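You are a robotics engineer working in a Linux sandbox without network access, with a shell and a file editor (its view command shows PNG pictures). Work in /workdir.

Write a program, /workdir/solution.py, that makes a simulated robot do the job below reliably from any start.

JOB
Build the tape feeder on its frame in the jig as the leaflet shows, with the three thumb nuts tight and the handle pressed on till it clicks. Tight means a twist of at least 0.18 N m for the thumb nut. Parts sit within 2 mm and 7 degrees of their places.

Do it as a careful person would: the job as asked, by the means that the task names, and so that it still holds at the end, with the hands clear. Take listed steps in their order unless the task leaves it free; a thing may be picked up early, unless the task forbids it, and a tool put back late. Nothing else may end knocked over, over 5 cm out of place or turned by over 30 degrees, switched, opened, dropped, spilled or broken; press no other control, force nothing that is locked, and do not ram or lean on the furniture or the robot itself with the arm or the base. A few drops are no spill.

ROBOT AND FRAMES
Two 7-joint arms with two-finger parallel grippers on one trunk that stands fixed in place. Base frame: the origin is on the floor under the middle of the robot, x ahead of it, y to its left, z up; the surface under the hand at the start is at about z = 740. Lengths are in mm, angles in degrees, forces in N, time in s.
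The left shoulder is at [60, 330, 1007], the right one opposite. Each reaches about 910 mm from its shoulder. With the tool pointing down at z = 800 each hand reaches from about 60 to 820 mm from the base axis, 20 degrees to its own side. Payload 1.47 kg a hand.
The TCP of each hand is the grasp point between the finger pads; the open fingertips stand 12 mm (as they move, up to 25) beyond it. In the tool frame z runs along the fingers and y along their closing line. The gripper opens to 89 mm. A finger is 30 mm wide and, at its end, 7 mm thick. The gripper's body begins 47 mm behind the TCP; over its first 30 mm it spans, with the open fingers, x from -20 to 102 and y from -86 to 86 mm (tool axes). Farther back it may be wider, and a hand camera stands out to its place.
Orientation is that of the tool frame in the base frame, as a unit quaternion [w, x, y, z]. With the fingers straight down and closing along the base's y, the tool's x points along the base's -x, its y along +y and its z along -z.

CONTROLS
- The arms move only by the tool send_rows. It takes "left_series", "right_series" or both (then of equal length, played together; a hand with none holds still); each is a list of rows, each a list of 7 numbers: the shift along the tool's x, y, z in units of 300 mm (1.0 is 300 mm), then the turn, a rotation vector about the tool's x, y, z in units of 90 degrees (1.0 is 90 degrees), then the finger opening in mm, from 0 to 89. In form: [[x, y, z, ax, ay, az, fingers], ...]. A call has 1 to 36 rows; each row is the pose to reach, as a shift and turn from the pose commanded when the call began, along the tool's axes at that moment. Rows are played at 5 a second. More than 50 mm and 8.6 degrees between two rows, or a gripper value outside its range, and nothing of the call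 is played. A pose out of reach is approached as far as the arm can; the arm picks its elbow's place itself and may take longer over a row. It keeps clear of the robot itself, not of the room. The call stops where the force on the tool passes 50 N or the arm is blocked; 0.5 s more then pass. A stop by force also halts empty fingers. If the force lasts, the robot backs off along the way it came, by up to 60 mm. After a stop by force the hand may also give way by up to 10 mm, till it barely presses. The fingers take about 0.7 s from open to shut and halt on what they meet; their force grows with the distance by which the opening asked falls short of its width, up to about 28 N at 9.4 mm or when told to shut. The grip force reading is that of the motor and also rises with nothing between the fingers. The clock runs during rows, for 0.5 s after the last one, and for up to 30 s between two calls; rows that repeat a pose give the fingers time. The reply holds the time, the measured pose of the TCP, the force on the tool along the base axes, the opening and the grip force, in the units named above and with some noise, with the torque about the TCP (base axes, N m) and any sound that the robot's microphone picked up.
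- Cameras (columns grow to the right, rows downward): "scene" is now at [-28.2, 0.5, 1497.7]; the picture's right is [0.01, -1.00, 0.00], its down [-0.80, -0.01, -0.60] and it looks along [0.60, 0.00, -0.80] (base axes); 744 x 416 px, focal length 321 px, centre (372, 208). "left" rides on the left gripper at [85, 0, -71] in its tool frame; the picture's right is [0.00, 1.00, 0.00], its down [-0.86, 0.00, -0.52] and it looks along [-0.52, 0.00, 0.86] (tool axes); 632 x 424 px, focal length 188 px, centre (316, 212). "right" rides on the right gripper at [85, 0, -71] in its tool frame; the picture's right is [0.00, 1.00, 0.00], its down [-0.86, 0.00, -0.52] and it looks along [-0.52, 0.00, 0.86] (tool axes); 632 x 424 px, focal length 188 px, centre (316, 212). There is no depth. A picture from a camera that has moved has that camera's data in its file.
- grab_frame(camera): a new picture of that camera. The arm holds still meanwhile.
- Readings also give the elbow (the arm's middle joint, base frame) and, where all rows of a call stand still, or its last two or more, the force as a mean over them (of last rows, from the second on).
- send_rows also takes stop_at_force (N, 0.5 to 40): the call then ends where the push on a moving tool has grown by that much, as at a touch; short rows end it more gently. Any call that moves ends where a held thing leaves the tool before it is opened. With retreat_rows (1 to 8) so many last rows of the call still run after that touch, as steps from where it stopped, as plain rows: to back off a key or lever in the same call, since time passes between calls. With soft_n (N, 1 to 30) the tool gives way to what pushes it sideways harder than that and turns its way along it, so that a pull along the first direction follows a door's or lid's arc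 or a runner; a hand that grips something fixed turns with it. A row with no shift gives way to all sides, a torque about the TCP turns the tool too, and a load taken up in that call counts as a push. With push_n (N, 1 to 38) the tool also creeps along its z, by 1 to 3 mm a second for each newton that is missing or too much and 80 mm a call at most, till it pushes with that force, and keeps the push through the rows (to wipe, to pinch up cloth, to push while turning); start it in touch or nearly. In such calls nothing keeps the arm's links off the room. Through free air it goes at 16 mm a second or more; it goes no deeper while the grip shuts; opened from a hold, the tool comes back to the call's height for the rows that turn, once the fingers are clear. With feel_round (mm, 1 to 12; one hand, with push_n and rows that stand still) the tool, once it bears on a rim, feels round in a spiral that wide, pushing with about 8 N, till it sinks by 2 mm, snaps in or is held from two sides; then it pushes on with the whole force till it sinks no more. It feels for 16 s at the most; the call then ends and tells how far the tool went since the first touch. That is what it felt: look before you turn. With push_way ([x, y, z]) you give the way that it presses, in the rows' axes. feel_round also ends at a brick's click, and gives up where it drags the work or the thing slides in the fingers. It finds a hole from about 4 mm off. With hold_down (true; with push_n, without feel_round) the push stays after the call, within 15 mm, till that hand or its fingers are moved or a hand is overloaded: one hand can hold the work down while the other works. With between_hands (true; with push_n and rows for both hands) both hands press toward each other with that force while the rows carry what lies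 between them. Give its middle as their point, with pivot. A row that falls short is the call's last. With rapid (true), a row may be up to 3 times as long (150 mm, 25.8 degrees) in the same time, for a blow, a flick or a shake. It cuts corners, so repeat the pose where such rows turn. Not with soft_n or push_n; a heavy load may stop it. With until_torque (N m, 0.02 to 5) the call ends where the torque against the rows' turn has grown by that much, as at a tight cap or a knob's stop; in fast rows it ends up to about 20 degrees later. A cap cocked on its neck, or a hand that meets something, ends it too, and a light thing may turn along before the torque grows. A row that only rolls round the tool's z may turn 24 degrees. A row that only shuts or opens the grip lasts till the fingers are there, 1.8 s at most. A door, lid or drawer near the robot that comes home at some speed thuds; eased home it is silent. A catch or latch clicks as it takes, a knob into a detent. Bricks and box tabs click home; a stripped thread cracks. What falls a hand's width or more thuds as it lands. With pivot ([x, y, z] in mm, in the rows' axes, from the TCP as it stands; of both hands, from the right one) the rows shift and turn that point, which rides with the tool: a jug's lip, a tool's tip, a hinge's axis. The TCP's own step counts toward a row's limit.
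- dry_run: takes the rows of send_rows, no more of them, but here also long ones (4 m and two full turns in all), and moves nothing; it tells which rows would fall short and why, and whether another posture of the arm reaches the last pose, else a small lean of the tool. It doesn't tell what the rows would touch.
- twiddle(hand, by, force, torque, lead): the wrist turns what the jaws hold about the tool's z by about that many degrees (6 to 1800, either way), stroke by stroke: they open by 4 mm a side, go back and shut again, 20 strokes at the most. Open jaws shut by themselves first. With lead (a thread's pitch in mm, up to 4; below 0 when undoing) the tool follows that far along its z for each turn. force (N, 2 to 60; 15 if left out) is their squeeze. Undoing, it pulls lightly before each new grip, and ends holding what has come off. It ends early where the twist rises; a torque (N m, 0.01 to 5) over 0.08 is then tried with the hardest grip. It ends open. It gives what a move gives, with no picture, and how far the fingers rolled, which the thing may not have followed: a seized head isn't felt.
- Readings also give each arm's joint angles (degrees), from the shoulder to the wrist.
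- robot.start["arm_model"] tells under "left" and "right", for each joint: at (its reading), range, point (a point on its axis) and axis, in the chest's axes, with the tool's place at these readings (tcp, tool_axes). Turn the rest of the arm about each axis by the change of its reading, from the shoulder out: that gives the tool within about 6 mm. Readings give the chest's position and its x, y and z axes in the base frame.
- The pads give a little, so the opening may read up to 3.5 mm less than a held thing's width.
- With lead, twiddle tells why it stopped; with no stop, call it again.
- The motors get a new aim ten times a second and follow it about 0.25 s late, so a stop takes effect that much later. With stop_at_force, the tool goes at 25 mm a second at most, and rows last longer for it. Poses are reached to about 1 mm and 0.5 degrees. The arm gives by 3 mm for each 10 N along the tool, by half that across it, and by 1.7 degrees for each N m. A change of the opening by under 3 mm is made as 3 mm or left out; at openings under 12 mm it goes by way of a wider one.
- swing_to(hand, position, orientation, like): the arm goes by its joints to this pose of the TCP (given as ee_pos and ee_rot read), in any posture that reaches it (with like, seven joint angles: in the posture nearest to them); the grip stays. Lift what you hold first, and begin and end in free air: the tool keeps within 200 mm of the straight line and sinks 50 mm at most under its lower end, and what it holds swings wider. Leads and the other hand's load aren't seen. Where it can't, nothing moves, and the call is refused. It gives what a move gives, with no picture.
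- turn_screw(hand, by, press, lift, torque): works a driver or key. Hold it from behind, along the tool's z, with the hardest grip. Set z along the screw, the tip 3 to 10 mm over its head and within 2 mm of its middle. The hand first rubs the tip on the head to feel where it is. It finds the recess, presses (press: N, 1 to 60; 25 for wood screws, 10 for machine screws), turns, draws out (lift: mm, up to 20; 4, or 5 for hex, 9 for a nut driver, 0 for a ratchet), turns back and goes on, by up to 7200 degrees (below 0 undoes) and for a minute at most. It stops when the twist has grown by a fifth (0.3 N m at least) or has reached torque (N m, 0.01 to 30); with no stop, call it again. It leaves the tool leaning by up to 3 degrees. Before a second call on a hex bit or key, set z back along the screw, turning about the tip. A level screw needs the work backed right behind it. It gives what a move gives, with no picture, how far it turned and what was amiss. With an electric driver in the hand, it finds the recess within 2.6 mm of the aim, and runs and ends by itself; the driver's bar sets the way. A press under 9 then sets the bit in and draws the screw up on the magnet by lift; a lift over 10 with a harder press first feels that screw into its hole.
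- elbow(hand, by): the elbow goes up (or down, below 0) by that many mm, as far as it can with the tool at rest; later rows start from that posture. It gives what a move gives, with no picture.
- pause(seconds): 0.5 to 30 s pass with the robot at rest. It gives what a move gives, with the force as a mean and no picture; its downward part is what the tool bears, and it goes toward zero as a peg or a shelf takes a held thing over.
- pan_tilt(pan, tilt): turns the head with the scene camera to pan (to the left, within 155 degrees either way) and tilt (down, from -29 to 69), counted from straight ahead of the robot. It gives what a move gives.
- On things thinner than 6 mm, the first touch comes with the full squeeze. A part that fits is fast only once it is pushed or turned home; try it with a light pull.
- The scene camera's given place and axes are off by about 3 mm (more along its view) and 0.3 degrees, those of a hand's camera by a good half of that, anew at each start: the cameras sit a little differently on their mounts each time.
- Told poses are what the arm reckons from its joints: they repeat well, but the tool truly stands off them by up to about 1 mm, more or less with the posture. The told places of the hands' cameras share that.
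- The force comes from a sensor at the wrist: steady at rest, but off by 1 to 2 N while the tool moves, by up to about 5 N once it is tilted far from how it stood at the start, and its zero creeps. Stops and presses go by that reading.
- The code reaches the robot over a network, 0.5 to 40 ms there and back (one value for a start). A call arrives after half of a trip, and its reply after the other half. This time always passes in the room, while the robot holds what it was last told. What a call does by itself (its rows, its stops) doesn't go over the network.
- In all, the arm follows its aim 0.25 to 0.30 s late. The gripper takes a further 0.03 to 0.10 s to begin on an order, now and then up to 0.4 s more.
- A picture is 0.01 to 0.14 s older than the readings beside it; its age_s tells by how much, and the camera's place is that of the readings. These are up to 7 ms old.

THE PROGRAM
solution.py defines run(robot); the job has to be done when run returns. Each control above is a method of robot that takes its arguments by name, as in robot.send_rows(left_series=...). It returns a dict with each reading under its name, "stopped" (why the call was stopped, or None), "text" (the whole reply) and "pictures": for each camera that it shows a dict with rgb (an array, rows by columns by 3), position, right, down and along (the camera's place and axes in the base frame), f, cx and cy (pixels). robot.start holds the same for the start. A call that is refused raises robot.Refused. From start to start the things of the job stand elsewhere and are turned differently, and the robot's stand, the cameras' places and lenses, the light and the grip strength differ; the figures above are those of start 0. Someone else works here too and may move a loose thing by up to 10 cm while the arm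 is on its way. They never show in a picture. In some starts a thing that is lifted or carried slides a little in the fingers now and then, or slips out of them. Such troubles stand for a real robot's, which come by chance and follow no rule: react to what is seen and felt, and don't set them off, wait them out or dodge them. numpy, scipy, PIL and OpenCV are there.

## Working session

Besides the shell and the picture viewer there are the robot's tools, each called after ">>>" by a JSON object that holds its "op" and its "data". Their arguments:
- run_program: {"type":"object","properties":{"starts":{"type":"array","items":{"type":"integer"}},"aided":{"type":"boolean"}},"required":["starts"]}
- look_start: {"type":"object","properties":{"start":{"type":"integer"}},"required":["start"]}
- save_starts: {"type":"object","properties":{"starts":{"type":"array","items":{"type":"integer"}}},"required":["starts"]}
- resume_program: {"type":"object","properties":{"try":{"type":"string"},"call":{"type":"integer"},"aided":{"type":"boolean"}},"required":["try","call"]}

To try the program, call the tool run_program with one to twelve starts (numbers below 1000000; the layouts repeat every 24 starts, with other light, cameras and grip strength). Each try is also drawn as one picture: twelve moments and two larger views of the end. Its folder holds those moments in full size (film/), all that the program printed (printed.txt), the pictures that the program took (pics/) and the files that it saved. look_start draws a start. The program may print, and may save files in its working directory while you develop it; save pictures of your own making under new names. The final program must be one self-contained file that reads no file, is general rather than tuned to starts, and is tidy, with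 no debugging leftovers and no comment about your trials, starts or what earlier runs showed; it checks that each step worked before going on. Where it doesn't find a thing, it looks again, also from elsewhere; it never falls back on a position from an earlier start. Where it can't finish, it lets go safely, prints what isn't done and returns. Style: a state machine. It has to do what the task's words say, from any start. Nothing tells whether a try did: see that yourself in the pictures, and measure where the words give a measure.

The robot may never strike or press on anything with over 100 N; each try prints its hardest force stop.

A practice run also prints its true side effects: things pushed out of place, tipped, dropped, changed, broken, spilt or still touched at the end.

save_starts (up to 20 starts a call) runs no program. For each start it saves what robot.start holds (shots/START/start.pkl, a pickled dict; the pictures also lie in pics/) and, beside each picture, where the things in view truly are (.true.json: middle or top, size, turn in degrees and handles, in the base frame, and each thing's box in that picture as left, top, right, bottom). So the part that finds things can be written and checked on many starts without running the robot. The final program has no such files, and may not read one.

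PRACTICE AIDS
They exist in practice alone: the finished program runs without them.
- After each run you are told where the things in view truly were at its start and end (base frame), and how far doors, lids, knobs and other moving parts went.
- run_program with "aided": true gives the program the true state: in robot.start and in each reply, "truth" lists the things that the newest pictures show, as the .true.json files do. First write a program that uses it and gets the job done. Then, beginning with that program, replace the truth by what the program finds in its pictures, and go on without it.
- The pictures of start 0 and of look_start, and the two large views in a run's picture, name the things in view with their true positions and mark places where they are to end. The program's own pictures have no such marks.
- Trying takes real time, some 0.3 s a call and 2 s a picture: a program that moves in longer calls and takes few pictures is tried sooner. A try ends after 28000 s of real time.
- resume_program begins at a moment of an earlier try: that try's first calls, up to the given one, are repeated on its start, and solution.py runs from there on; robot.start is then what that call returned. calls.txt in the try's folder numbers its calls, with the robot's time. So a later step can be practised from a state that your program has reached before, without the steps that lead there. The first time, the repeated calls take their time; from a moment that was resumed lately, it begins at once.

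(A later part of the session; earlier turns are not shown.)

```bash
cd /workdir; cat src/20_vision.py
```

```text
# ---------------------------------------------------------------- pictures

ON_BENCH = (15, 15, 0.01, 0.01, 0.01, 15)       # how far a fit may stray: three shifts, three turns
HUES = {"red": (0, 14), "orange": (24, 13), "yellow": (49, 13), "blue": (214, 20), "purple": (268, 25)}


def ramp(values, none, full):
    return np.clip((values - none) / (full - none), 0, 1)


def sample(image, pixels, blend=cv2.INTER_LINEAR):
    """The image's values at an array of rows of pixel places."""
    return cv2.remap(image, pixels.astype(np.float32), None, blend)


class Grid:
    """The bench top as an array of cells, with x along its first index."""
    PITCH = 3.0
    cells = np.stack(np.meshgrid(np.arange(220, 1040, PITCH), np.arange(-660, 661, PITCH), indexing="ij"), 2)

    @staticmethod
    @cache
    def points(z):
        return np.dstack([Grid.cells, np.full(Grid.cells.shape[:2], z)])

    @staticmethod
    def outside(body, margin):
        points = apply(inverse(body.pose), Grid.points(BENCH_Z + 5))
        near = body.shape.encloses(points, margin)
        near[near] = body.shape.distance(points[near]) <= margin
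        return ~near


class View:
    """A picture with its camera's pose, and the hand that is in the way."""

    def __init__(self, picture, mount=np.eye(4), hand=None, screens=()):
        self.told = np.eye(4)
        self.told[:3] = np.array([picture[key] for key in ("right", "down", "along", "position")]).T
        self.told[:3, :3] = Rotation.from_matrix(self.told[:3, :3]).as_matrix()
        self.pose, self.hand, self.screens = self.told @ mount, hand, screens
        self.focal, self.centre = picture["f"], np.array([picture["cx"], picture["cy"]]) - 0.5
        self.rgb = picture["rgb"].astype(np.float32)
        self.paints = {}

    @property
    def eye(self):
        return self.pose[:3, 3]

    def project(self, points):
        local = (points - self.eye) @ self.pose[:3, :3]
        return self.centre + self.focal * local[..., :2] / np.maximum(local[..., 2:], 1.0)

    def shows(self, points, screens=()):
        pixels = self.project(points)
        shown = ((pixels > 4) & (pixels < np.array(self.rgb.shape[1::-1]) - 5)).all(1)
        for screen in (self.hand, *screens):
            if screen and shown.any():
                shown[shown] = ~screen.hides(points[shown], self.eye)
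        return shown

    def shows_well(self, point, radius):
        """Whether all round a point on the bench shows from close by and not too aslant."""
        offset = point - self.eye
        around = point + (radius + 12) * np.array([[1, 0, 0], [-1, 0, 0], [0, 1, 0], [0, -1, 0], [0, 0, 0]])
        return np.linalg.norm(offset[:2]) < -offset[2] and self.shows(around, self.screens).all()

    def outline(self, body, screens=()):
        """The visible points on a body's edges, their pixels, and the edges' normals in the picture."""
        points, ways = body.shape.edges(apply(inverse(body.pose), self.eye))
        points, ways = apply(body.pose, points), ways @ body.pose[:3, :3].T
        pixels = self.project(points)
        along = self.project(points + 0.1 * ways) - pixels
        length = np.linalg.norm(along, axis=1)
        keep = self.shows(points, screens) & (length > 0.02)
        return points[keep], pixels[keep], along[keep, ::-1] * [-1, 1] / length[keep, None]

    def edge_offsets(self, pixels, normals, reach):
        """Looks for an edge along each normal; tells how far off and how strong it is."""
        steps = np.arange(-reach - 1, reach + 1.01, 0.25)
        lines = pixels[:, None] + steps[:, None] * normals[:, None]
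        aside = 0.7 * normals[:, None, ::-1] * [-1, 1]
        profile = sum(sample(self.rgb, lines + k * aside, cv2.INTER_CUBIC) for k in range(-2, 3)) / 5
        slope = np.linalg.norm(profile[:, 4:] - profile[:, :-4], axis=2)
        before, here, after, steps = slope[:, :-2], slope[:, 1:-1], slope[:, 2:], steps[3:-3]
        merit = ((here >= before) & (here >= after)) * np.sqrt(here) * np.exp(-0.5 * (steps / (0.8 * reach)) ** 2)
        best = np.arange(len(pixels)), merit.argmax(1)
        bend = np.minimum(before[best] - 2 * here[best] + after[best], -1e-6)
        offsets = steps[best[1]] + 0.25 * np.clip(0.5 * (before[best] - after[best]) / bend, -1, 1)
        return offsets, here[best] * (merit[best] > 0)

    @cached_property
    def grain(self):
        """For each pixel, how clear an edge it lies on, by twice the angle of the edge's normal."""
        soft = cv2.GaussianBlur(self.rgb, (0, 0), 0.7)
        across, down = (cv2.Sobel(soft, -1, *order) / 8 for order in ((1, 0), (0, 1)))
        tensor = np.stack([(across ** 2 - down ** 2).sum(2), 2 * (across * down).sum(2)], 2)
        return cv2.GaussianBlur(tensor / (np.linalg.norm(tensor, axis=2, keepdims=True) + 40), (0, 0), 0.7)

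    @cached_property
    def trust(self):
        """How well each cell of the bench shows: best from close by and straight above."""
        points = Grid.points(BENCH_Z + 10)
        pixels, height = self.project(points), self.eye[2] - BENCH_Z
        last_row = self.project(apply(self.hand.pose, self.hand.shape.wire))[:, 1].min()
        slant = np.linalg.norm(Grid.cells - self.eye[:2], axis=2) / height
        shown = ((pixels > 3) & (pixels < [self.rgb.shape[1] - 4, last_row])).all(2) & (slant < 1.5)
        for screen in self.screens:
            shown[shown] = ~screen.hides(points[shown], self.eye)
        inside = cv2.distanceTransform(shown.astype(np.uint8), cv2.DIST_L2, 3) * Grid.PITCH
        return (ramp(inside, 0, 45) ** 3 / (height * (1 + slant ** 2)) ** 2).astype(np.float32)

    def onto_bench(self, image, z):
        return sample(image, self.project(Grid.points(z)))

    def paint(self, name):
        """For each pixel, how well it has that colour."""
        if name not in self.paints:
            hue, saturation, value = cv2.split(cv2.cvtColor(self.rgb, cv2.COLOR_RGB2HSV))
            green = ramp((self.rgb[..., 1] - self.rgb[..., 0]) / (value + 20), 0.06, 0.14)
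            green *= ramp(abs(hue - 150), 50, 40)
            level = value / np.median(value[green > 0.5]) if (green > 0.5).any() else value / 120
            grey = (1 - green) * ramp(saturation * value / (value + 30), 0.3, 0.2)
            self.paints.update(green=green, grey=grey, white=grey * ramp(level, 1.0, 1.3),
                               dark=grey * ramp(level, 1.0, 0.7))
            for colour, (middle, breadth) in HUES.items():
                self.paints[colour] = ramp(abs(wrap(hue - middle)), breadth + 3, breadth - 3) \
                    * ramp(saturation, 0.2, 0.35) * ramp(level, 0.35, 0.6)
        return self.paints[name]


def refine(body, views, spread=ON_BENCH, axes=None, screens=(), reaches=(3, 2, 1.5, 1.5)):
    """Moves a body till its edges lie on those in the pictures; tells the share of them that do.

    `spread` is how far it is likely to be off, along and about `axes` (its own, if none are given).
    """
    start, axes = body.pose, body.pose if axes is None else axes
    back, firmness = inverse(axes), 1 / np.square(spread)
    shift, found = np.zeros(6), []
    for reach in reaches:
        matrix, pull, found = np.diag(firmness), -firmness * shift, []
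        for view in views:
            points, pixels, normals = view.outline(body, screens)
            if len(points) < 8:
                continue
            offsets, strength = view.edge_offsets(pixels, normals, reach)
            slopes = np.stack([((view.project(points + 0.1 * axis) - pixels) * normals).sum(1) * 10
                               for axis in axes[:3, :3].T], 1)
            rows = np.c_[slopes, np.radians(np.cross(apply(back, points), slopes))]
            weights = 3 * ramp(strength, 6, 30) / (1 + (offsets / (0.3 * reach)) ** 2)
            matrix, pull = matrix + rows.T @ (rows * weights[:, None]), pull + rows.T @ (weights * offsets)
            found += list(ramp(strength, 6, 14) * ramp(abs(offsets), 1.3, 0.7))
        shift = shift + np.linalg.solve(matrix, pull)
        body.pose = axes @ twist(shift) @ back @ start
    return sum(found) / max(len(found), 25)


def match(kind, view, spot, radius, yaws=None, z=BENCH_Z, spread=ON_BENCH):
    """The thing of that kind which fits the picture best with its patch near `spot`."""
    if yaws is None:
        yaws = np.arange(0, kind.period or 1, np.clip(180 / kind.shape.radius, 3, 10))
    pitch = 1.2 * np.linalg.norm(view.eye - [*spot, z]) / view.focal
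    span = np.arange(-radius, radius + pitch, pitch)
    shifts = np.array([[a, b, 0] for a in span for b in span if math.hypot(a, b) <= radius])
    trials = []
    for yaw in yaws:
        pose = pose_of(*spot, z, yaw) @ pose_of(-kind.patch[0], -kind.patch[1], 0)
        points, _, normals = view.outline(Body(kind.shape, pose))
        if len(points) >= 8:
            stride = 1 + len(points) // 160
            points, (across, down) = points[::stride], normals[::stride].T
            grain = sample(view.grain, view.project(points + shifts[:, None]))
            merit = np.maximum(grain[..., 0] * (across ** 2 - down ** 2) + grain[..., 1] * 2 * across * down, 0)
            merit = merit.sum(1) / max(len(points), 25)
            trials.append((merit.max(), yaw, pose_of(*shifts[merit.argmax()]) @ pose))
    things, tried = [], []
    for _, yaw, pose in sorted(trials, key=lambda trial: -trial[0]):
        if len(tried) < 3 and all(abs(wrap(yaw - other, kind.period)) > 25 for other in tried):
            tried.append(yaw)
            things.append(Thing(kind, pose))
            things[-1].score = refine(things[-1], [view], spread)
    return max(things, key=lambda thing: thing.score, default=None)


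def detect(kind, views, area):
    """The things within `area` that look like that kind, the likeliest first."""
    z, breadth = BENCH_Z + kind.patch[2], round(kind.patch[3] / Grid.PITCH) | 1
    trust = np.array([view.trust for view in views])
    paint = sum(view.trust * view.onto_bench(view.paint(kind.paint), z) for view in views)
    paint *= area / (trust.sum(0) + 1e-9)
    heat = cv2.GaussianBlur(paint, (0, 0), breadth / 3) - 0.5 * cv2.blur(paint, (3 * breadth,) * 2)
    things = []
    for _ in range(6 if kind.clear else 16):
        cell = np.unravel_index(heat.argmax(), heat.shape)
        if heat[cell] < 0.2:
            break
        spot, view = Grid.cells[cell], views[trust[:, cell[0], cell[1]].argmax()]
        heat[np.linalg.norm(Grid.cells - spot, axis=2) < 0.7 * kind.patch[3] + 6] = 0
        thing = match(kind, view, spot, 5 + 0.1 * kind.shape.radius + 0.1 * kind.patch[3])
        if thing and thing.score > kind.least:
            things.append(thing)
    return sorted(things, key=lambda thing: -thing.score)


def read_bench(view):
    """From the scene camera: the middle and yaw of the jig, the leaflet on its stand, and the bench's cells."""
    green = (view.onto_bench(view.paint("green"), BENCH_Z + 4) > 0.4).astype(np.uint8)
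    _, labels, sizes, _ = cv2.connectedComponentsWithStats(cv2.medianBlur(green, 3))
    bare = (labels == np.argmax(np.r_[0, sizes[1:, cv2.CC_STAT_AREA]])).astype(np.uint8)
    large = cv2.morphologyEx(cv2.medianBlur(1 - bare, 7), cv2.MORPH_OPEN, np.ones((21, 21)))
    count, labels = cv2.connectedComponents(large)
    jigs, leaflet = [], None
    for label in range(1, count):
        cells = Grid.cells[labels == label]
        middle, sides, yaw = cv2.minAreaRect(cells.astype(np.float32))
        misfit = np.linalg.norm(np.sort(sides)[::-1] - (JIG.box[1] - JIG.box[0])[:2])
        if abs(middle[1]) < 400 and (labels[-1] == label).sum() * Grid.PITCH > 250:
            leaflet = fit_leaflet(cells)
        elif misfit < 90:
            jigs.append((misfit, pose_of(*middle, PLATE_Z, yaw + 90 * (sides[0] < sides[1]))))
    top = cv2.fillConvexPoly(np.zeros_like(bare), cv2.convexHull(cv2.findNonZero(bare)), 1)
    return min(jigs, key=lambda jig: jig[0], default=(0, None))[1], leaflet, cv2.erode(top, np.ones((7, 7))) > 0


def fit_leaflet(cells):
    """A wall that leans back from the near edge of the cells which the leaflet hides."""
    columns = np.unique(cells[:, 1])
    front = np.array([cells[cells[:, 1] == y, 0].min() for y in columns])
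    on_edge = abs(columns - np.median(columns)) < 120
    for _ in range(3):
        slope, offset = np.polyfit(columns[on_edge], front[on_edge], 1)
        on_edge = abs(front - slope * columns - offset) < 20
    ends = columns[on_edge][[0, -1]]
    pose = pose_of(slope * ends.mean() + offset - 4, ends.mean(), BENCH_Z, -math.degrees(math.atan(slope)), 26)
    return Body(Shape(block(150, 0, 300, np.ptp(ends) + 20, 0, 310, "")), pose)


def calibrate(sightings, frame):
    """A camera's true place on its mount, and the frame's pose, from (view, frame as seen in it) pairs."""
    def misfit(values):
        mount, pose = twist(values[:6]), frame @ pose_of(*values[6:])
        errors = [values[:6] / (2, 2, 2, 0.3, 0.3, 0.3), [(pose[2, 3] - PLATE_Z) / 0.1]]
        for view, seen in sightings:
            middle = apply(inverse(seen), view.hand.pose[:3, 3])[0]
            marks = [[middle + a, b, 0] for a in (-60, 60) for b in (-45, 45)]
            errors += list(apply(view.told @ mount @ inverse(view.pose) @ seen, marks) - apply(pose, marks))
        return np.concatenate(errors)

    values = least_squares(misfit, np.zeros(10), loss="soft_l1").x
    return twist(values[:6]), frame @ pose_of(*values[6:])
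```

```bash
cd /workdir; cat src/25_fallen.py src/30_arm.py
```

```text
# ---------------------------------------------------------------- finding a part that has fallen

class Clues:
    """What a view shows of a part's colour, and of edges that no known body accounts for."""

    def __init__(self, view, kind, known):
        self.view, self.kind = view, kind
        unknown = np.ones(view.rgb.shape[:2], np.float32)
        for body in known:
            for pixel in view.outline(body)[1]:
                cv2.circle(unknown, np.rint(pixel).astype(int).tolist(), 3, 0, -1)
        edges = view.grain * unknown[..., None]
        self.edges = 0.6 * edges + cv2.GaussianBlur(edges, (0, 0), 3)
        self.paint = cv2.GaussianBlur(view.paint(kind.paint), (0, 0), 1.5)
        self.hint = cv2.GaussianBlur(np.linalg.norm(edges, axis=2), (0, 0), 10) * cv2.blur(self.paint, (9, 9))

    def merits(self, middles, turns):
        """How well the part fits with its middle at each of those places, turned in each of those ways."""
        view, shape = self.view, self.kind.shape.all_round
        sights, aspects = shape.aspects
        aspect = aspects[(turns.inv().apply(view.eye - middles) @ sights.T).argmax(1)]
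        axes = turns.as_matrix().transpose(0, 2, 1)
        pixels, ahead, inner = (view.project((points - shape.filling.mean(0)) @ axes + middles[:, None])
                                for points in (aspect[:, :, 0], aspect.sum(2), self.kind.painted))
        across, down = np.moveaxis(ahead - pixels, 2, 0)
        grain = sample(self.edges, pixels)
        agreement = grain[..., 0] * (down ** 2 - across ** 2) - grain[..., 1] * 2 * across * down
        return (np.maximum(agreement, 0) / (across ** 2 + down ** 2 + 0.1)).mean(1) \
            + 0.5 * sample(self.paint, inner).mean(1)


def find_fallen(kind, views, known, spot, radius):
    """The likeliest poses of a part that may lie in any way near `spot`, as things, the best first."""
    random = np.random.default_rng(0)
    clues = [Clues(view, kind, known) for view in views]
    places = random.uniform([*(spot - radius), BENCH_Z], [*(spot + radius), BENCH_Z + 62], (400, 200, 3))
    shown = np.array([view.shows(places.reshape(-1, 3), view.screens) for view in views])
    hints = np.array([sample(clue.hint, clue.view.project(places)).ravel() for clue in clues])
    odds = np.exp((shown * np.log(hints + 1e-3)).sum(0) / np.maximum(shown.sum(0), 1)) ** 3 * shown.any(0)
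    chosen = random.choice(len(odds), 12000, p=odds / odds.sum())
    shown = shown[:, chosen]
    tilts = np.where(random.random(len(chosen)) < 0.5, 35, 180) * np.sqrt(random.random(len(chosen)))
    turns = Rotation.from_euler("ZYZ", np.c_[random.uniform(0, 360, len(chosen)), tilts / (4 if kind.clear else 1),
                                             random.uniform(0, 360, len(chosen))], degrees=True)
    middles = places.reshape(-1, 3)[chosen] + turns.apply(kind.shape.all_round.filling.mean(0) - kind.painted.mean(0))

    def rate(middles, turns):
        merits = np.zeros(len(middles))
        for clue, shows in zip(clues, shown):
            if shows.any():
                merits[shows] += clue.merits(middles[shows], turns[shows])
        return merits / (shown.sum(0) + 0.5)

    merits = rate(middles, turns)
    for count, rounds, stride in ((1500, 8, 4.0), (400, 20, 2.0), (100, 40, 1.0)):
        best = np.argsort(-merits)[:count]
        middles, turns, merits, shown = middles[best], turns[best], merits[best], shown[:, best]
        for _ in range(rounds):
            steps = random.normal(0, stride, (2, count, 3)) * random.random((2, count, 1))
            moved, turned = middles + steps[0], Rotation.from_rotvec(1.5 * steps[1] / kind.shape.radius) * turns
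            trial = rate(moved, turned)
            better = trial > merits
            middles[better], merits[better] = moved[better], trial[better]
            turns = Rotation.from_quat(np.where(better[:, None], turned.as_quat(), turns.as_quat()))
    things = []
    for index in np.argsort(-merits):
        pose = twist([*middles[index], *turns[index].as_rotvec(degrees=True)])
        thing = Thing(kind, pose @ pose_of(*-kind.shape.all_round.filling.mean(0)), fallen=True)
        if len(things) < 10 and all(differ(thing, other) for other in things):
            thing.merit = merits[index]
            things.append(thing)
    for thing in things:
        seeing = [view for view in views if view.shows(thing.pose[None, :3, 3]).all()]
        thing.score = refine(thing, seeing, (5, 5, 5, 12, 12, 12), screens=[b for b in known if not getattr(getattr(b,'kind',None),'clear',False)], reaches=(3, 3, 2, 2, 1.5, 1.5))
    return sorted(things, key=lambda thing: -thing.score - thing.merit)


def differ(one, two):
    change = inverse(one.pose) @ two.pose
    return np.linalg.norm(change[:3, 3]) > 5 or lean_of(change) > 20 or \
        (one.kind.period and abs(wrap(yaw_of(change), one.kind.period)) > 20)


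# ---------------------------------------------------------------- arms

TOOL_IN_HAND = np.diag([-1.0, 1.0, -1.0, 1.0])
SHOULDER = np.array([60.0, 330.0, 1007.0])
ARM_SPAN = 642.0                # from the shoulder to the wrist's centre, at the most
WRIST_OFFSET, HAND_LENGTH = 76.0, 247.0
FULL_OPEN = 89.0


class Setback(Exception):
    """Something went other than planned; the state machine takes stock and tries again."""


def raised(stance, by):
    return stance + [0, 0, by, 0, 0]


class Arm:
    def __init__(self, robot, side):
        self.robot, self.side = robot, side
        self.sign = 1 if side == "left" else -1
        self.shoulder = SHOULDER * [1, self.sign, 1]
        self.home = np.array([340.0, 560.0 * self.sign, 950.0, 180.0, 0.0])
        self.mount = None           # where the camera truly is, from its told place
        self.frame = None           # where the frame is, as this arm reckons
        self.heard = ""
        self.read(robot.start)
        self.opening = min(self.width, FULL_OPEN)
        self.resync()

    def read(self, reply):
        w, x, y, z = reply[self.side + "_ee_rot"]
        tool = np.eye(4)
        tool[:3, :3] = Rotation.from_quat([x, y, z, w]).as_matrix()
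        tool[:3, 3] = reply[self.side + "_ee_pos"]
        self.pose = tool @ TOOL_IN_HAND
        self.force = np.array(reply[self.side + "_force"], float)
        self.torque = np.array(reply[self.side + "_wrist_torque"], float)
        self.width = reply[self.side + "_gripper_width"]
        self.joints = reply[self.side + "_joint angles"]
        self.stop = reply.get("stopped") or ""
        self.heard += str(reply.get("heard", ""))

    def resync(self):
        """Takes the measured pose for the commanded one."""
        self.aim = self.pose.copy()
        position = self.pose[:3, 3]
        rough = self.bearing(position) + 180 + self.sign * self.joints[6]
        self.stance = np.array([*position, rough + wrap(yaw_of(self.pose) - rough), tilt_of(self.pose)])

    def bearing(self, point):
        return math.degrees(math.atan2(point[1] - self.shoulder[1], point[0] - self.shoulder[0]))

    def stance_of(self, pose):
        """The stance of a pose, with the yaw that lies within the wrist's range."""
        middle = self.bearing(pose[:3, 3]) + 180
        return np.array([*pose[:3, 3], middle + wrap(yaw_of(pose) - middle), tilt_of(pose)])

    def wrist_turn(self, stance):
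        return abs(stance[3] - self.bearing(stance) - 180)

    def slack(self, stance):
        """How much farther the arm could stretch from a stance."""
        pose = pose_of(*stance)
        line = apply(pose, [0, 0, HAND_LENGTH]) - self.shoulder
        along = line @ pose[:3, 2]
        return ARM_SPAN - math.hypot(math.sqrt(line @ line - along ** 2) - WRIST_OFFSET, along)

    def within_reach(self, stance):
        inward = np.r_[self.shoulder[:2] - stance[:2], 0, 0, 0]
        return next((near for share in np.arange(0, 0.5, 0.01) if self.slack(near := stance + share * inward) > 0),
                    stance)

    def rows(self, stances):
        origin = inverse(self.aim @ TOOL_IN_HAND)
        rows = []
        for stance in stances:
            step = origin @ pose_of(*stance) @ TOOL_IN_HAND
            turn = Rotation.from_matrix(step[:3, :3]).as_rotvec(degrees=True)
            rows.append([*(step[:3, 3] / 300).tolist(), *(turn / 90).tolist(), float(self.opening)])
        return {self.side + "_series": rows}

    def play(self, stances, **options):
        """Plays one row for each stance; tells whether the call was stopped."""
        self.read(self.robot.send_rows(**self.rows(stances), **options))
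        self.stance = np.array(stances[-1], float)
        self.aim = pose_of(*self.stance)
        fell_short = np.linalg.norm(self.pose[:3, 3] - self.stance[:3]) > 4 and np.linalg.norm(self.force) < 6
        if self.stop or fell_short:
            self.resync()
        return bool(self.stop)

    def move(self, *goals, step=40.0):
        """Goes through free air by way of the given stances."""
        path, at = [], self.stance
        for goal in goals:
            change = goal - at
            count = math.ceil(max(np.linalg.norm(change[:3]) / step, np.linalg.norm(change[3:]) / 8.0))
            path += [self.within_reach(at + change * i / count) for i in range(1, count)] + [goal] * 2
            at = goal
        while path:
            count = sum(1 for _ in itertools.takewhile(lambda s: abs(s[3] - self.stance[3]) < 170, path[:36]))
            piece, path = path[:count], path[count:]
            if self.play(piece) or np.linalg.norm(self.pose[:3, 3] - piece[-1][:3]) > 6:
                raise Setback(f"the {self.side} arm did not get through: {self.stop}")
            # Rows count from the commanded pose, which the scattered readings tell best on average.
            self.aim = self.aim @ twist(0.35 * twist_of(inverse(self.aim) @ self.pose))

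    def lower(self, by, force, step):
        """Goes straight down till it touches; tells whether it did."""
        count = min(36, max(1, math.ceil(by / step)))
        return self.play([raised(self.stance, -by * (i + 1) / count) for i in range(count)], stop_at_force=force)

    def fingers(self, opening):
        self.opening = min(opening, FULL_OPEN)
        self.play([self.stance] * 3)

    def look(self, screens=()):
        picture = self.robot.grab_frame(camera=self.side)["pictures"][self.side]
        hand = Body(hand_shape(round(self.width), whole=False), self.pose)
        return View(picture, np.eye(4) if self.mount is None else self.mount, hand, screens)
```

```bash
cd /workdir; cat src/40_plan.py
```

```text
# ---------------------------------------------------------------- planning a transfer

TILTS = (0, 20, 33, 45)
SPARE_AT_PICK = 9.0             # how much wider than a part the fingers come down


@dataclass
class Transfer:
    """One arm takes a part at one stance and leaves it at another."""
    cost: float
    arm: Arm
    grip: Grip
    spare: float
    pick: np.ndarray
    drop: np.ndarray
    start: np.ndarray           # the part's poses once it is gripped, and when it is left
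    goal: np.ndarray


def holds(kind, tilts):
    """The ways to hold a part, the best first: (cost, grip, the hand's pose in the part's axes)."""
    ways = []
    for grip, tilt, flip in itertools.product(kind.grips, tilts, (0, 180) if kind.period else (0,)):
        anchor = 8.5 + tilt / 10 if tilt else 0.0       # leaning pads hold with their lower corner
        depth = grip.depth + (15 - anchor) * math.sin(math.radians(tilt))
        for slide in (0,) if tilt else grip.slides:
            pose = pose_of(grip.x, 0, depth, grip.yaw) @ pose_of(slide, 0, 0, flip, tilt)
            ways.append((grip.cost + tilt / 6 + abs(slide) / 10, grip,
                         pose @ pose_of(-anchor, 0, finger_reach(grip.width))))
    return sorted(ways, key=lambda way: way[0])


def best_stance(arm, kind, pose, hold, hand, obstacles, room, liking):
    """The best (cost, stance) for a hold on a part at `pose`, among the part's turns that are all one."""
    options = []
    for turn in np.arange(0, 360, kind.period or 15):
        stance = arm.stance_of(pose @ pose_of(0, 0, 0, turn) @ hold)
        slack, wrist = min(arm.slack(stance), arm.slack(raised(stance, 70))), arm.wrist_turn(stance)
        if slack > 0 and wrist < (70 if stance[4] > 1 else 160):
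            options.append((max(0, 15 - slack) / 10 + (wrist / 120) ** 2 + liking(stance), stance))
    best = math.inf, None
    for cost, stance in sorted(options, key=lambda option: option[0]):
        if cost >= best[0]:
            break
        body = Body(hand, pose_of(*stance))
        gap = min((body.gap(other) for other in obstacles
                   if apart(other.pose, body.pose) < other.shape.radius + 200), default=25)
        cost += max(0, room + 4 - gap) ** 2 / 6
        if gap > room and cost < best[0]:
            best = cost, stance
    return best


def plan_transfer(arms, thing, goal, obstacles, tilts=TILTS, liking=lambda stance: 0, skew=0):
    """The best way to bring a thing to `goal` in one hold, or None; shutting may turn it by `skew`."""
    best, kind = None, thing.kind
    start, spare = thing.pose @ pose_of(0, 0, 0, skew), SPARE_AT_PICK + 0.8 * abs(skew)
    for (cost, grip, hold), arm in itertools.product(holds(kind, tilts), arms):
        if best and cost >= best.cost:
            break
        to_drop, drop = best_stance(arm, kind, goal, hold, hand_shape(grip.width, grip.spare), obstacles,
                                    0.3, liking)
        if drop is None:
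            continue
        to_pick, pick = best_stance(arm, kind, start, hold, hand_shape(grip.width, spare), obstacles,
                                    2.0, lambda stance: abs(stance[3] - drop[3]) / 180)
        cost += to_drop + to_pick
        if pick is not None and (best is None or cost < best.cost):
            best = Transfer(cost, arm, grip, spare, pick, drop, start, goal)
    return best


def free_places(thing, obstacles, near):
    """Poses on the bench where a thing stands well clear of all else, the nearest to `near` first."""
    spots = [np.array(spot) for spot in itertools.product(range(360, 760, 30), range(-420, 421, 30))]
    for spot in sorted(spots, key=lambda spot: sum(np.sum((spot - pose[:2, 3]) ** 2) for pose in near)):
        for turn in (0, 45, -45, 90, -90) if thing.kind.period else (0,):
            body = Body(thing.shape, pose_of(*spot, BENCH_Z, yaw_of(thing.pose) + turn))
            if all(body.gap(other, 30) >= 30 for other in obstacles
                   if apart(other.pose, body.pose) < other.shape.radius + thing.shape.radius + 30):
                yield body.pose


def plan_relay(arms, thing, goal, obstacles):
    """A transfer to a free place on the bench from where an upright hand brings the thing to `goal`."""
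    places = (place for place in free_places(thing, obstacles, (thing.pose, goal))
              if plan_transfer(arms, Thing(thing.kind, place), goal, obstacles, (0,)))
    tries = itertools.tee(itertools.islice(places, 80), 5)
    for skew, places in zip((0, 12, -12, 24, -24), tries):
        for place in places:
            transfer = plan_transfer(arms, thing, place, obstacles, (*TILTS, 57), skew=skew)
            if transfer:
                return transfer
    return None
```

```bash
cd /workdir; cat src/50_job.py; cat dev/hook.py
```

```text
# ---------------------------------------------------------------- the state machine

TRAVEL_Z = BENCH_Z + 90         # of an empty hand's TCP
CARRY_Z = BENCH_Z + 60          # of a carried part's base
SURVEYS = (((365, 420, 920, 180, 0), (545, 420, 920, 180, 0), (710, 400, 890, 180, 25),
            (710, 140, 890, 180, 25), (545, 140, 920, 180, 0), (365, 140, 920, 180, 0)),
           ((330, 520, 900, 180, 0), (470, 520, 900, 180, 0), (620, 500, 890, 180, 20),
            (740, 280, 900, 180, 35), (620, 280, 890, 180, 10), (620, 30, 890, 180, 15),
            (470, 30, 900, 180, 0), (470, 280, 900, 180, 0), (330, 280, 900, 180, 0), (330, 30, 900, 180, 0)))
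SEARCH_ORDER = (COVER, LEVER, PEEL_WHEEL, HANDLE, PINCH_WHEEL, ROLLER, YELLOW_GEAR, STEPPER, SPROCKET, CARD,
                WHITE_GEAR, NUT)
NUT_LEAD, THREAD_TURNS, STROKE_SPARE = 0.8, 10, 8.0
SEATING_TORQUE, TIGHTENING_TORQUE, PROVING_TORQUE = 0.12, 0.3, 0.22
PRESS_FORCES = (22, 32, 40)
SETBACKS_PER_STEP = 6


class State(Enum):
    ORIENT = auto()
    SURVEY = auto()
    PLAN = auto()
    INSPECT = auto()
    GRASP = auto()
    CARRY = auto()
    SET_DOWN = auto()
    MOUNT = auto()
    SCREW = auto()
    PRESS = auto()
    CHECK = auto()
    RECOVER = auto()
    LEAVE = auto()
    END = auto()


class Job:
    def __init__(self, robot):
        self.robot = robot
        self.arms = [Arm(robot, side) for side in ("left", "right")]
        self.todo = list(LEAFLET)
        self.frame = self.leaflet = self.bench = None
        self.loose, self.fitted = [], []
        self.part = self.transfer = None
        self.held = self.gripped = None         # the part's pose in the hand's axes: now, and at first
        self.setbacks = self.surveys = 0

    def run(self):
        state = State.ORIENT
        while state is not State.END:
            try:
                state = getattr(self, state.name.lower())()
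            except (Setback, self.robot.Refused) as trouble:
                print(f"{state.name}: {trouble}")
                self.setbacks += 1
                if state is State.LEAVE:
                    state = State.END
                else:
                    state = State.RECOVER if self.setbacks <= SETBACKS_PER_STEP else State.LEAVE
        print("not done:", ", ".join(step.kind.name for step in self.todo)) if self.todo else print("done")

    # ---- what is known

    @property
    def step(self):
        return self.todo[0]

    @property
    def arm(self):
        return self.transfer.arm

    @property
    def seat(self):
        return self.frame.pose @ self.step.seat

    @property
    def screens(self):
        return (self.leaflet,) if self.leaflet else ()

    def obstacles(self, but=None):
        things = [thing for thing in self.fitted + self.loose if thing is not but]
        return [self.frame, Body(JIG, self.frame.pose), *self.screens, *things]

    def search(self, views):
        """Looks in the views for the parts that are still to be fitted and whose place is not known."""
        area = self.bench.copy()
        for body in self.obstacles():
            area &= Grid.outside(body, 2)
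        for kind in SEARCH_ORDER:
            wanted = sum(step.kind is kind for step in self.todo) - sum(t.kind is kind for t in self.loose)
            for thing in detect(kind, views, area) if wanted > 0 else ():
                if wanted > 0 and all(thing.gap(other) > -4 for other in self.loose):
                    self.loose.append(thing)
                    area &= Grid.outside(thing, 3)
                    wanted -= 1

    def update(self, view):
        """Checks the loose parts that a view shows well, and looks for those that have left their places."""
        for thing in list(self.loose):
            spot = apply(thing.pose, thing.kind.patch[:3])
            if thing is self.part or view.shows_well(spot, 0.5 * thing.kind.patch[3]):
                self.loose.remove(thing)
                again = match(thing.kind, view, spot[:2], 7)
                if again and again.score > thing.kind.least:
                    self.loose.append(again)
        self.search([view])

    # ---- moving about

    def travel(self, arm, goal, height=TRAVEL_Z):
        """Up, across and down; near the leaflet only straight toward it or away from it."""
        for other in self.arms:
            if other is not arm and np.linalg.norm(other.stance - other.home) > 20:
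                self.go(other, other.home, TRAVEL_Z)
        self.go(arm, goal, height)

    def go(self, arm, goal, height):
        start, end = (raised(stance, max(0, height - stance[2])) for stance in (arm.stance, goal))
        way = [start, end, goal]
        if self.leaflet and np.linalg.norm(end - start) > 30:
            porch = self.leaflet.pose[0, 3] - 175
            way[1:1] = [arm.within_reach(np.r_[porch, stance[1:]]) for stance in (start, end) if stance[0] > porch]
        arm.move(*(stance for before, stance in zip([arm.stance] + way, way) if abs(stance - before).max() > 0.01))

    # ---- states

    def orient(self):
        for arm in self.arms:
            arm.opening = FULL_OPEN
            self.go(arm, arm.home, TRAVEL_Z)
        for pan, tilt in ((0, 50), (10, 58), (-10, 44)):
            self.robot.pan_tilt(pan=pan, tilt=tilt)
            jig, self.leaflet, self.bench = read_bench(View(self.robot.grab_frame(camera="scene")["pictures"]["scene"]))
            if jig is not None:
                for arm in self.arms:
                    self.find_frame(arm, jig)
                return State.SURVEY
        raise Setback("the jig is not to be seen")

    def find_frame(self, arm, jig):
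        """Looks at the frame from three sides, which also tells how the camera sits on its mount."""
        arm.mount, sightings = None, []
        spot = jig[:3, 3] + [0, 80 * arm.sign, 85]
        for yaw in (180, 180 - 90 * arm.sign, 180 + 90 * arm.sign):
            self.travel(arm, arm.within_reach(arm.stance_of(pose_of(*spot, yaw))))
            view = arm.look()
            if sightings:
                seen = Thing(FRAME, sightings[0][1])
                seen = match(FRAME, view, apply(seen.pose, FRAME.patch[:3])[:2], 8, [yaw_of(seen.pose)], PLATE_Z)
            else:
                yaws = [yaw_of(jig) + flip + turn for flip in (0, 180) for turn in np.arange(-6, 6.1, 1.5)]
                seen = match(FRAME, view, jig[:2, 3], 30, yaws, PLATE_Z)
            if not seen or refine(seen, [view], (3, 3, 3, 0.6, 0.6, 1), reaches=(3, 3, 2, 2, 1.5, 1.5)) < FRAME.least:
                raise Setback("the frame is not to be seen in the jig")
            sightings.append((view, seen.pose))
        first = sightings[0][1]
        arm.mount, arm.frame = calibrate(sightings, pose_of(*first[:2, 3], PLATE_Z, yaw_of(first)))
        self.frame = Thing(FRAME, arm.frame)

    def survey(self):
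        views = []
        for arm in sorted(self.arms, key=lambda arm: -np.linalg.norm(arm.stance - arm.home)):
            arm.opening = FULL_OPEN
            for stance in SURVEYS[self.surveys % 2]:
                self.travel(arm, np.array(stance, float) * [1, arm.sign, 1, 1, 1])
                views.append(arm.look(self.screens))
        self.surveys += 1
        self.loose = []
        self.search(views)
        if not any(thing.kind is self.step.kind for thing in self.loose):
            raise Setback(f"no {self.step.kind.name} is to be seen")
        return State.PLAN

    def plan(self):
        if not self.todo:
            return State.LEAVE
        parts = [thing for thing in self.loose if thing.kind is self.step.kind]
        if not parts:
            return State.SURVEY
        self.choose(parts)
        return State.INSPECT

    def choose(self, parts):
        """Plans the transfer of one of the parts: to its seat, or else to a place from where that works."""
        def liking(stance):
            """The camera is to see the frame, not the bench beyond its ends."""
            return max(0, abs(apply(inverse(self.frame.pose) @ pose_of(*stance), [-60, 0, 0])[0]) - 130) / 30

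        tilts = (0,) if self.step.kind is NUT else TILTS
        options = [(plan_transfer(self.arms, part, self.seat, self.obstacles(part), tilts, liking), part)
                   for part in parts]
        if not any(transfer for transfer, _ in options):
            options = [(plan_relay(self.arms, part, self.seat, self.obstacles(part)), part) for part in parts]
        options = [option for option in options if option[0]]
        if not options:
            raise Setback(f"there is no way to take the {self.step.kind.name}")
        self.transfer, self.part = min(options, key=lambda option: option[0].cost)

    def inspect(self):
        """Looks at the part from just over it, and from higher up if it has gone."""
        arm, kind, expected = self.arm, self.step.kind, self.part.pose
        arm.opening = FULL_OPEN
        for height in (62, 160):
            self.travel(arm, arm.within_reach(raised(self.transfer.pick, height)))
            self.update(arm.look(self.screens))
            near = sorted((thing for thing in self.loose if thing.kind is kind),
                          key=lambda thing: apart(thing.pose, expected))
            if near and apart(near[0].pose, expected) < 25 and height < 100:
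                self.choose(near[:1])
                return State.GRASP
            if len(near) == sum(step.kind is kind for step in self.todo):
                break
        print(f"the {kind.name} has left its place")
        return State.PLAN

    def grasp(self):
        arm, transfer, part = self.arm, self.transfer, self.part
        arm.opening = transfer.grip.width + transfer.spare
        above = raised(transfer.pick, 28)
        self.travel(arm, above)
        if arm.lower(28, 8, 3.5):
            raise Setback(f"the fingers met something on the way to the {part.kind.name}")
        if refine(Thing(part.kind, part.pose), [arm.look()], (1.5, 1.5, 0.01, 0.01, 0.01, 2)) < 0.8 * part.kind.least:
            raise Setback(f"the {part.kind.name} is not between the fingers")
        arm.fingers(0)
        if abs(arm.width - transfer.grip.width) > 3:
            raise Setback(f"the fingers missed the {part.kind.name}")
        part.pose = transfer.start
        part.score = refine(part, [arm.look()], (2, 2, 0.01, 0.01, 0.01, 3))
        self.loose.remove(part)
        self.held = self.gripped = inverse(arm.pose) @ part.pose
        return State.CARRY

    def carry(self):
        arm, transfer = self.arm, self.transfer
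        height = transfer.pick[2] + CARRY_Z - BENCH_Z
        arm.move(raised(arm.stance, 12), step=6)
        self.travel(arm, raised(transfer.drop, height - transfer.drop[2]), height)
        self.check_hold()
        return State.MOUNT if apart(transfer.goal, self.seat) < 1 else State.SET_DOWN

    def check_hold(self):
        if self.arm.width < self.transfer.grip.width - 3 or "left the tool" in self.arm.stop:
            self.held = None
            raise Setback(f"the {self.part.kind.name} has slipped out")

    def track(self, view):
        """Finds how the part now sits between the fingers."""
        arm, part = self.arm, self.part
        start = arm.pose @ self.gripped
        axes = pose_of(*apply(arm.pose, [0, 0, -18]), yaw_of(arm.pose))
        trials = []
        for sunk in (0, 3, 6, 9):
            part.pose = pose_of(0, 0, -sunk) @ start
            score = refine(part, [view], (0.3, 0.4, 3, 0.2, 1.5 if part.kind.period else 0.3, 0.3), axes)
            trials.append((score - 0.01 * sunk, part.pose))
        part.score, part.pose = max(trials, key=lambda trial: trial[0])
        self.held = inverse(arm.pose) @ part.pose

    def stance_for(self, goal):
        """The stance that puts the held part at `goal`, or at a turn of it that is all one."""
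        turn = yaw_of(inverse(goal) @ self.arm.pose @ self.held)
        period = self.part.kind.period
        turn = period * round(turn / period) if period else turn
        return self.arm.stance_of(goal @ pose_of(0, 0, 0, turn) @ inverse(self.held))

    def seat_in(self, view, screens=()):
        """The seat's pose as this view shows it."""
        frame = Thing(FRAME, self.arm.frame)
        screens = [thing for thing in (*self.fitted, *screens) if not thing.kind.clear]
        frame.score = refine(frame, [view], (1, 1, 0.6, 0.15, 0.15, 0.3), self.seat, screens)
        return frame.pose @ self.step.seat

    def set_down(self):
        arm = self.arm
        self.track(arm.look())
        goal = self.stance_for(self.transfer.goal)
        arm.move(raised(goal, 10))
        arm.lower(16, 4, 1.2)
        self.let_go()
        self.part.pose = self.transfer.goal
        self.loose.append(self.part)
        return State.PLAN

    def let_go(self, spare=None):
        arm = self.arm
        arm.fingers(self.transfer.grip.width + (spare or self.transfer.grip.spare))
        self.held = None
        arm.move(raised(arm.stance, 24), step=8)

    def mount(self):
        arm, entry = self.arm, self.step.entry
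        for height in (entry + 8, entry + 4):
            view = arm.look()
            self.track(view)
            goal = self.stance_for(self.seat_in(view, [self.part]))
            arm.move(raised(goal, height), step=10)
            self.check_hold()
        arm.heard = ""
        self.insert(goal)
        if self.step.kind is NUT:
            return State.SCREW
        self.let_go()
        return State.PRESS if self.step.kind is HANDLE else State.CHECK

    def insert(self, goal):
        """Lowers the part over its pins, giving way to what pushes it aside."""
        arm = self.arm
        force, step, enough = {NUT: (3, 0.8, 7), HANDLE: (5, 1.5, 10)}.get(self.step.kind, (5, 1.5, 3))
        rest = arm.force
        for _ in range(6):
            touched = arm.lower(arm.stance[2] - goal[2] + 1.5, force, step)
            self.check_hold()
            if not touched or arm.pose[2, 3] - goal[2] < enough:
                return
            push = arm.force - rest
            arm.move(arm.stance + [*(0.15 * push[:2]), 0.5, 0, 0])
        raise Setback(f"the {self.part.kind.name} does not go down on its seat")

    def free_sweep(self, stance):
        """The yaws, to either side of a stance's, between which open fingers can roll untouched."""
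        hand, ends = hand_shape(NUT.grips[0].width, STROKE_SPARE), []
        for way in (5, -5):
            trials = (stance + [0, 0, 0, turn, 0] for turn in range(way, 18 * way, way))
            free = itertools.takewhile(lambda trial: self.arm.wrist_turn(trial) < 135 and all(
                Body(hand, pose_of(*trial)).gap(other) > 2 for other in self.obstacles()), trials)
            ends.append([stance, *free][-1][3])
        return ends

    def stroke(self, hub, first, last, step, torque):
        """Takes a new grip on the nut and turns it clockwise; tells whether it resisted with that torque."""
        arm, width = self.arm, NUT.grips[0].width
        offset = np.zeros(3) if self.held is None else self.held[:3, 3] * [1, 1, 0]

        def roll(to, level, lead, step):
            start = arm.stance[3]
            yaws = np.linspace(start, to, 1 + max(1, math.ceil(abs(to - start) / step)))[1:]
            return [np.r_[apply(pose_of(*hub[:2], level + lead * (yaw - start) / 360, yaw), -offset), yaw, 0]
                    for yaw in yaws]

        if self.held is None:
            arm.opening = width + STROKE_SPARE
        if arm.play([arm.stance] + roll(first, hub[2] if self.held is None else arm.stance[2], 0, 22)):
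            raise Setback(f"the hand was stopped at the nut: {arm.stop}")
        self.held, arm.opening = None, 0
        arm.play([arm.stance])
        if abs(arm.width - width) > 3:
            raise Setback("the fingers missed the thumb nut")
        arm.play(roll(last, arm.stance[2], NUT_LEAD, step), until_torque=torque)
        return "torque grew" in arm.stop

    def screw(self):
        """Runs the nut down stroke by stroke, tightens it, and proves that it is tight."""
        arm, grip = self.arm, NUT.grips[0]
        level = self.seat[2, 3] + grip.depth + 2 + finger_reach(grip.width)
        hub = np.r_[(arm.pose @ self.held)[:2, 3], level, arm.stance[3], 0]
        first, last = self.free_sweep(hub)
        near = max(last, first - 60)
        for _ in range(math.ceil(THREAD_TURNS * 360 / max(first - last, 45))):
            if self.stroke(hub, first, last, 22, SEATING_TORQUE):
                self.stroke(hub, first, near, 4, TIGHTENING_TORQUE)
                if self.stroke(hub, first, near, 4, PROVING_TORQUE):
                    self.let_go(STROKE_SPARE)
                    return State.CHECK
        raise Setback("the thumb nut does not get tight")

    def press(self):
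        """Presses on the handle with shut fingers, harder each time, till it clicks."""
        arm = self.arm
        arm.fingers(0)
        above = arm.stance
        top = self.seat[2, 3] + HANDLE.shape.box[1][2] + finger_reach(0)
        for force in PRESS_FORCES:
            arm.lower(arm.stance[2] - top + 26, force, 1.2)
            if "snap" in arm.heard:
                break
        arm.move(above, step=8)
        if "snap" not in arm.heard:
            raise Setback("the handle did not click")
        return State.CHECK

    def check(self):
        """Makes sure, by a look, that the part is down on its seat."""
        arm, kind = self.arm, self.step.kind
        arm.move(raised(arm.stance, 26))
        arm.fingers(FULL_OPEN)
        view = arm.look()
        seat = self.seat_in(view, [Thing(kind, self.seat)])
        part = Thing(kind, seat)
        part.score = refine(part, [view], (0.3, 0.3, 3, 1, 1, 2), screens=[t for t in self.fitted if not t.kind.clear])
        self.last = part, seat
        if part.score < 0.8 * kind.least:
            print(f"the {kind.name} is not on its seat")
            return State.PLAN
        self.fitted.append(Thing(kind, self.seat))
        self.todo.pop(0)
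        self.setbacks, self.part = 0, None
        print(f"{kind.name} fitted")
        return State.PLAN

    def recover(self):
        if any(arm.frame is None for arm in self.arms):
            return State.ORIENT
        if self.held is not None and self.arm.width > self.transfer.grip.width - 3:
            return State.LEAVE
        self.held = None
        if self.transfer:
            arm = self.arm
            arm.fingers(self.transfer.grip.width + self.transfer.grip.spare)
            self.go(arm, raised(arm.stance, 24), TRAVEL_Z)
            if self.part not in self.loose and apart(arm.pose, self.seat) < 40:
                return State.CHECK
        return State.PLAN

    def leave(self):
        for arm in self.arms:
            if arm.opening == 0:
                arm.fingers(arm.width + 6)
            self.go(arm, arm.home, TRAVEL_Z)
        return State.END


def run(robot):
    Job(robot).run()


# ======== development only
import pickle, traceback
_LOG=[]; _OUT=open('trace.txt','w')
def _t(*a): print(*a,file=_OUT,flush=True)
def _f(v,n=1): return '['+' '.join(f'{x:.{n}f}' for x in np.ravel(v))+']'
def _six(p): return _f(np.r_[p[:3,3],Rotation.from_matrix(p[:3,:3]).as_rotvec(degrees=True)],2)
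class _Robot:
    def __init__(s,r): s.r=r; s.start=r.start; s.Refused=r.Refused; s.n=0; s.job=None; s.time=0
    def __getattr__(s,name):
        def call(**kw):
            rep=getattr(s.r,name)(**kw); s.n+=1; s.time=rep.get('time_s',s.time)
            if name=='grab_frame':
                a=[a for a in s.job.arms if a.side==kw['camera']]
                _LOG.append((s.state,kw['camera'],a[0].pose if a else None,a[0].width if a else None,rep['pictures'][kw['camera']],dict(n=s.n,step=len(LEAFLET)-len(s.job.todo),held=s.job.held,mount=a[0].mount if a else None,frame=s.job.frame.pose if s.job.frame else None)))
                _t(f'  {s.n} pic {len(_LOG)-1} {kw["camera"]}')
            else:
                side=kw.get('hand') or ('left' if 'left_series' in kw else 'right')
                o={k:v for k,v in kw.items() if 'series' not in k}; rows=kw.get(side+'_series',[])
                known=[k for k in rep if not k.startswith(('left_','right_','left j','right j','stopped','stopped in')) and k not in('stopped','text','time_s','truth','pictures','chest position','chest axes','head pan, tilt')]
                if name=='twiddle' or 'feel_round' in kw or 'push_n' in kw: _t('   TEXT',[l[:400] for l in rep['text'].split('\n') if not l.startswith(('left_','right_','chest','head','time','left j','right j'))])
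                if side+'_ee_pos' in rep: _t(f'  {s.n} t{s.time:.0f} {name if name!="send_rows" else len(rows)} {side[0]} {o or ""} p{_f(rep[side+"_ee_pos"])} F{_f(rep[side+"_force"])} T{_f(rep[side+"_wrist_torque"],2)} w{rep[side+"_gripper_width"]}/{rep[side+"_grip_force"]} j7 {rep[side+"_joint angles"][6]}',('TOUCH' if 'changed by as much' in (rep['stopped'] or '') else 'TORQUE' if 'torque grew' in (rep['stopped'] or '') else (rep['stopped'] or '')[:260]),{k:rep[k] for k in known} or '')
            return rep
        return call
def _wrap(name):
    f=getattr(Job,name)
    def g(self,*a,**k):
        if name.upper() in State.__members__:
            self.robot.state=name; _t(name.upper(),self.step.kind.name if self.todo else '')
        before=self.held
        try: r=f(self,*a,**k)
        except Setback as e: _t('  !! SETBACK',e); raise
        if name=='choose': t=self.transfer; _t('  plan',t.arm.side,f'cost {t.cost:.1f} w{t.grip.width}',_f(t.pick),_f(t.drop),'part',_f(self.part.pose[:2,3]),f'{yaw_of(self.part.pose):.1f} score {self.part.score:.2f}')
        if name=='survey': _t('  found',[(t.kind.name[:5],*map(round,t.pose[:2,3]),round(float(t.score),2)) for t in self.loose])
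        if name=='find_frame': _t('  mount',_six(a[0].mount),'frame',_six(self.frame.pose))
        if name=='grasp': _t('  held',_six(self.held),f'score {self.part.score:.2f} moved',_six(inverse(self.transfer.start)@self.part.pose))
        if name=='track': _t('  track',_f(self.held[:3,3]-self.gripped[:3,3],1),_f(twist_of(self.held@inverse(self.gripped))[3:],1),f'score {self.part.score:.2f}')
        if name=='seat_in': _t('  seat',_six(inverse(self.seat)@r))
        if name=='free_sweep': _t('  sweep',_f(r))
        if name=='stance_for': _t('  goal',_f(r,2))
        if name=='check' and hasattr(self,'last'): p,s=self.last; _t('  checked',_six(inverse(s)@p.pose),f'score {p.score:.2f}')
        return r
    setattr(Job,name,g)
for _n in [s.name.lower() for s in State if s is not State.END]+['choose','find_frame','track','seat_in','stance_for','free_sweep']: _wrap(_n)
def run(robot):
    r=_Robot(robot); job=r.job=Job(r)
    try:
        if 'PREPARE' in globals(): PREPARE(job)
        job.run()
    except Exception: _t(traceback.format_exc()); raise
    finally: pickle.dump(_LOG,open('log.pkl','wb'))
```

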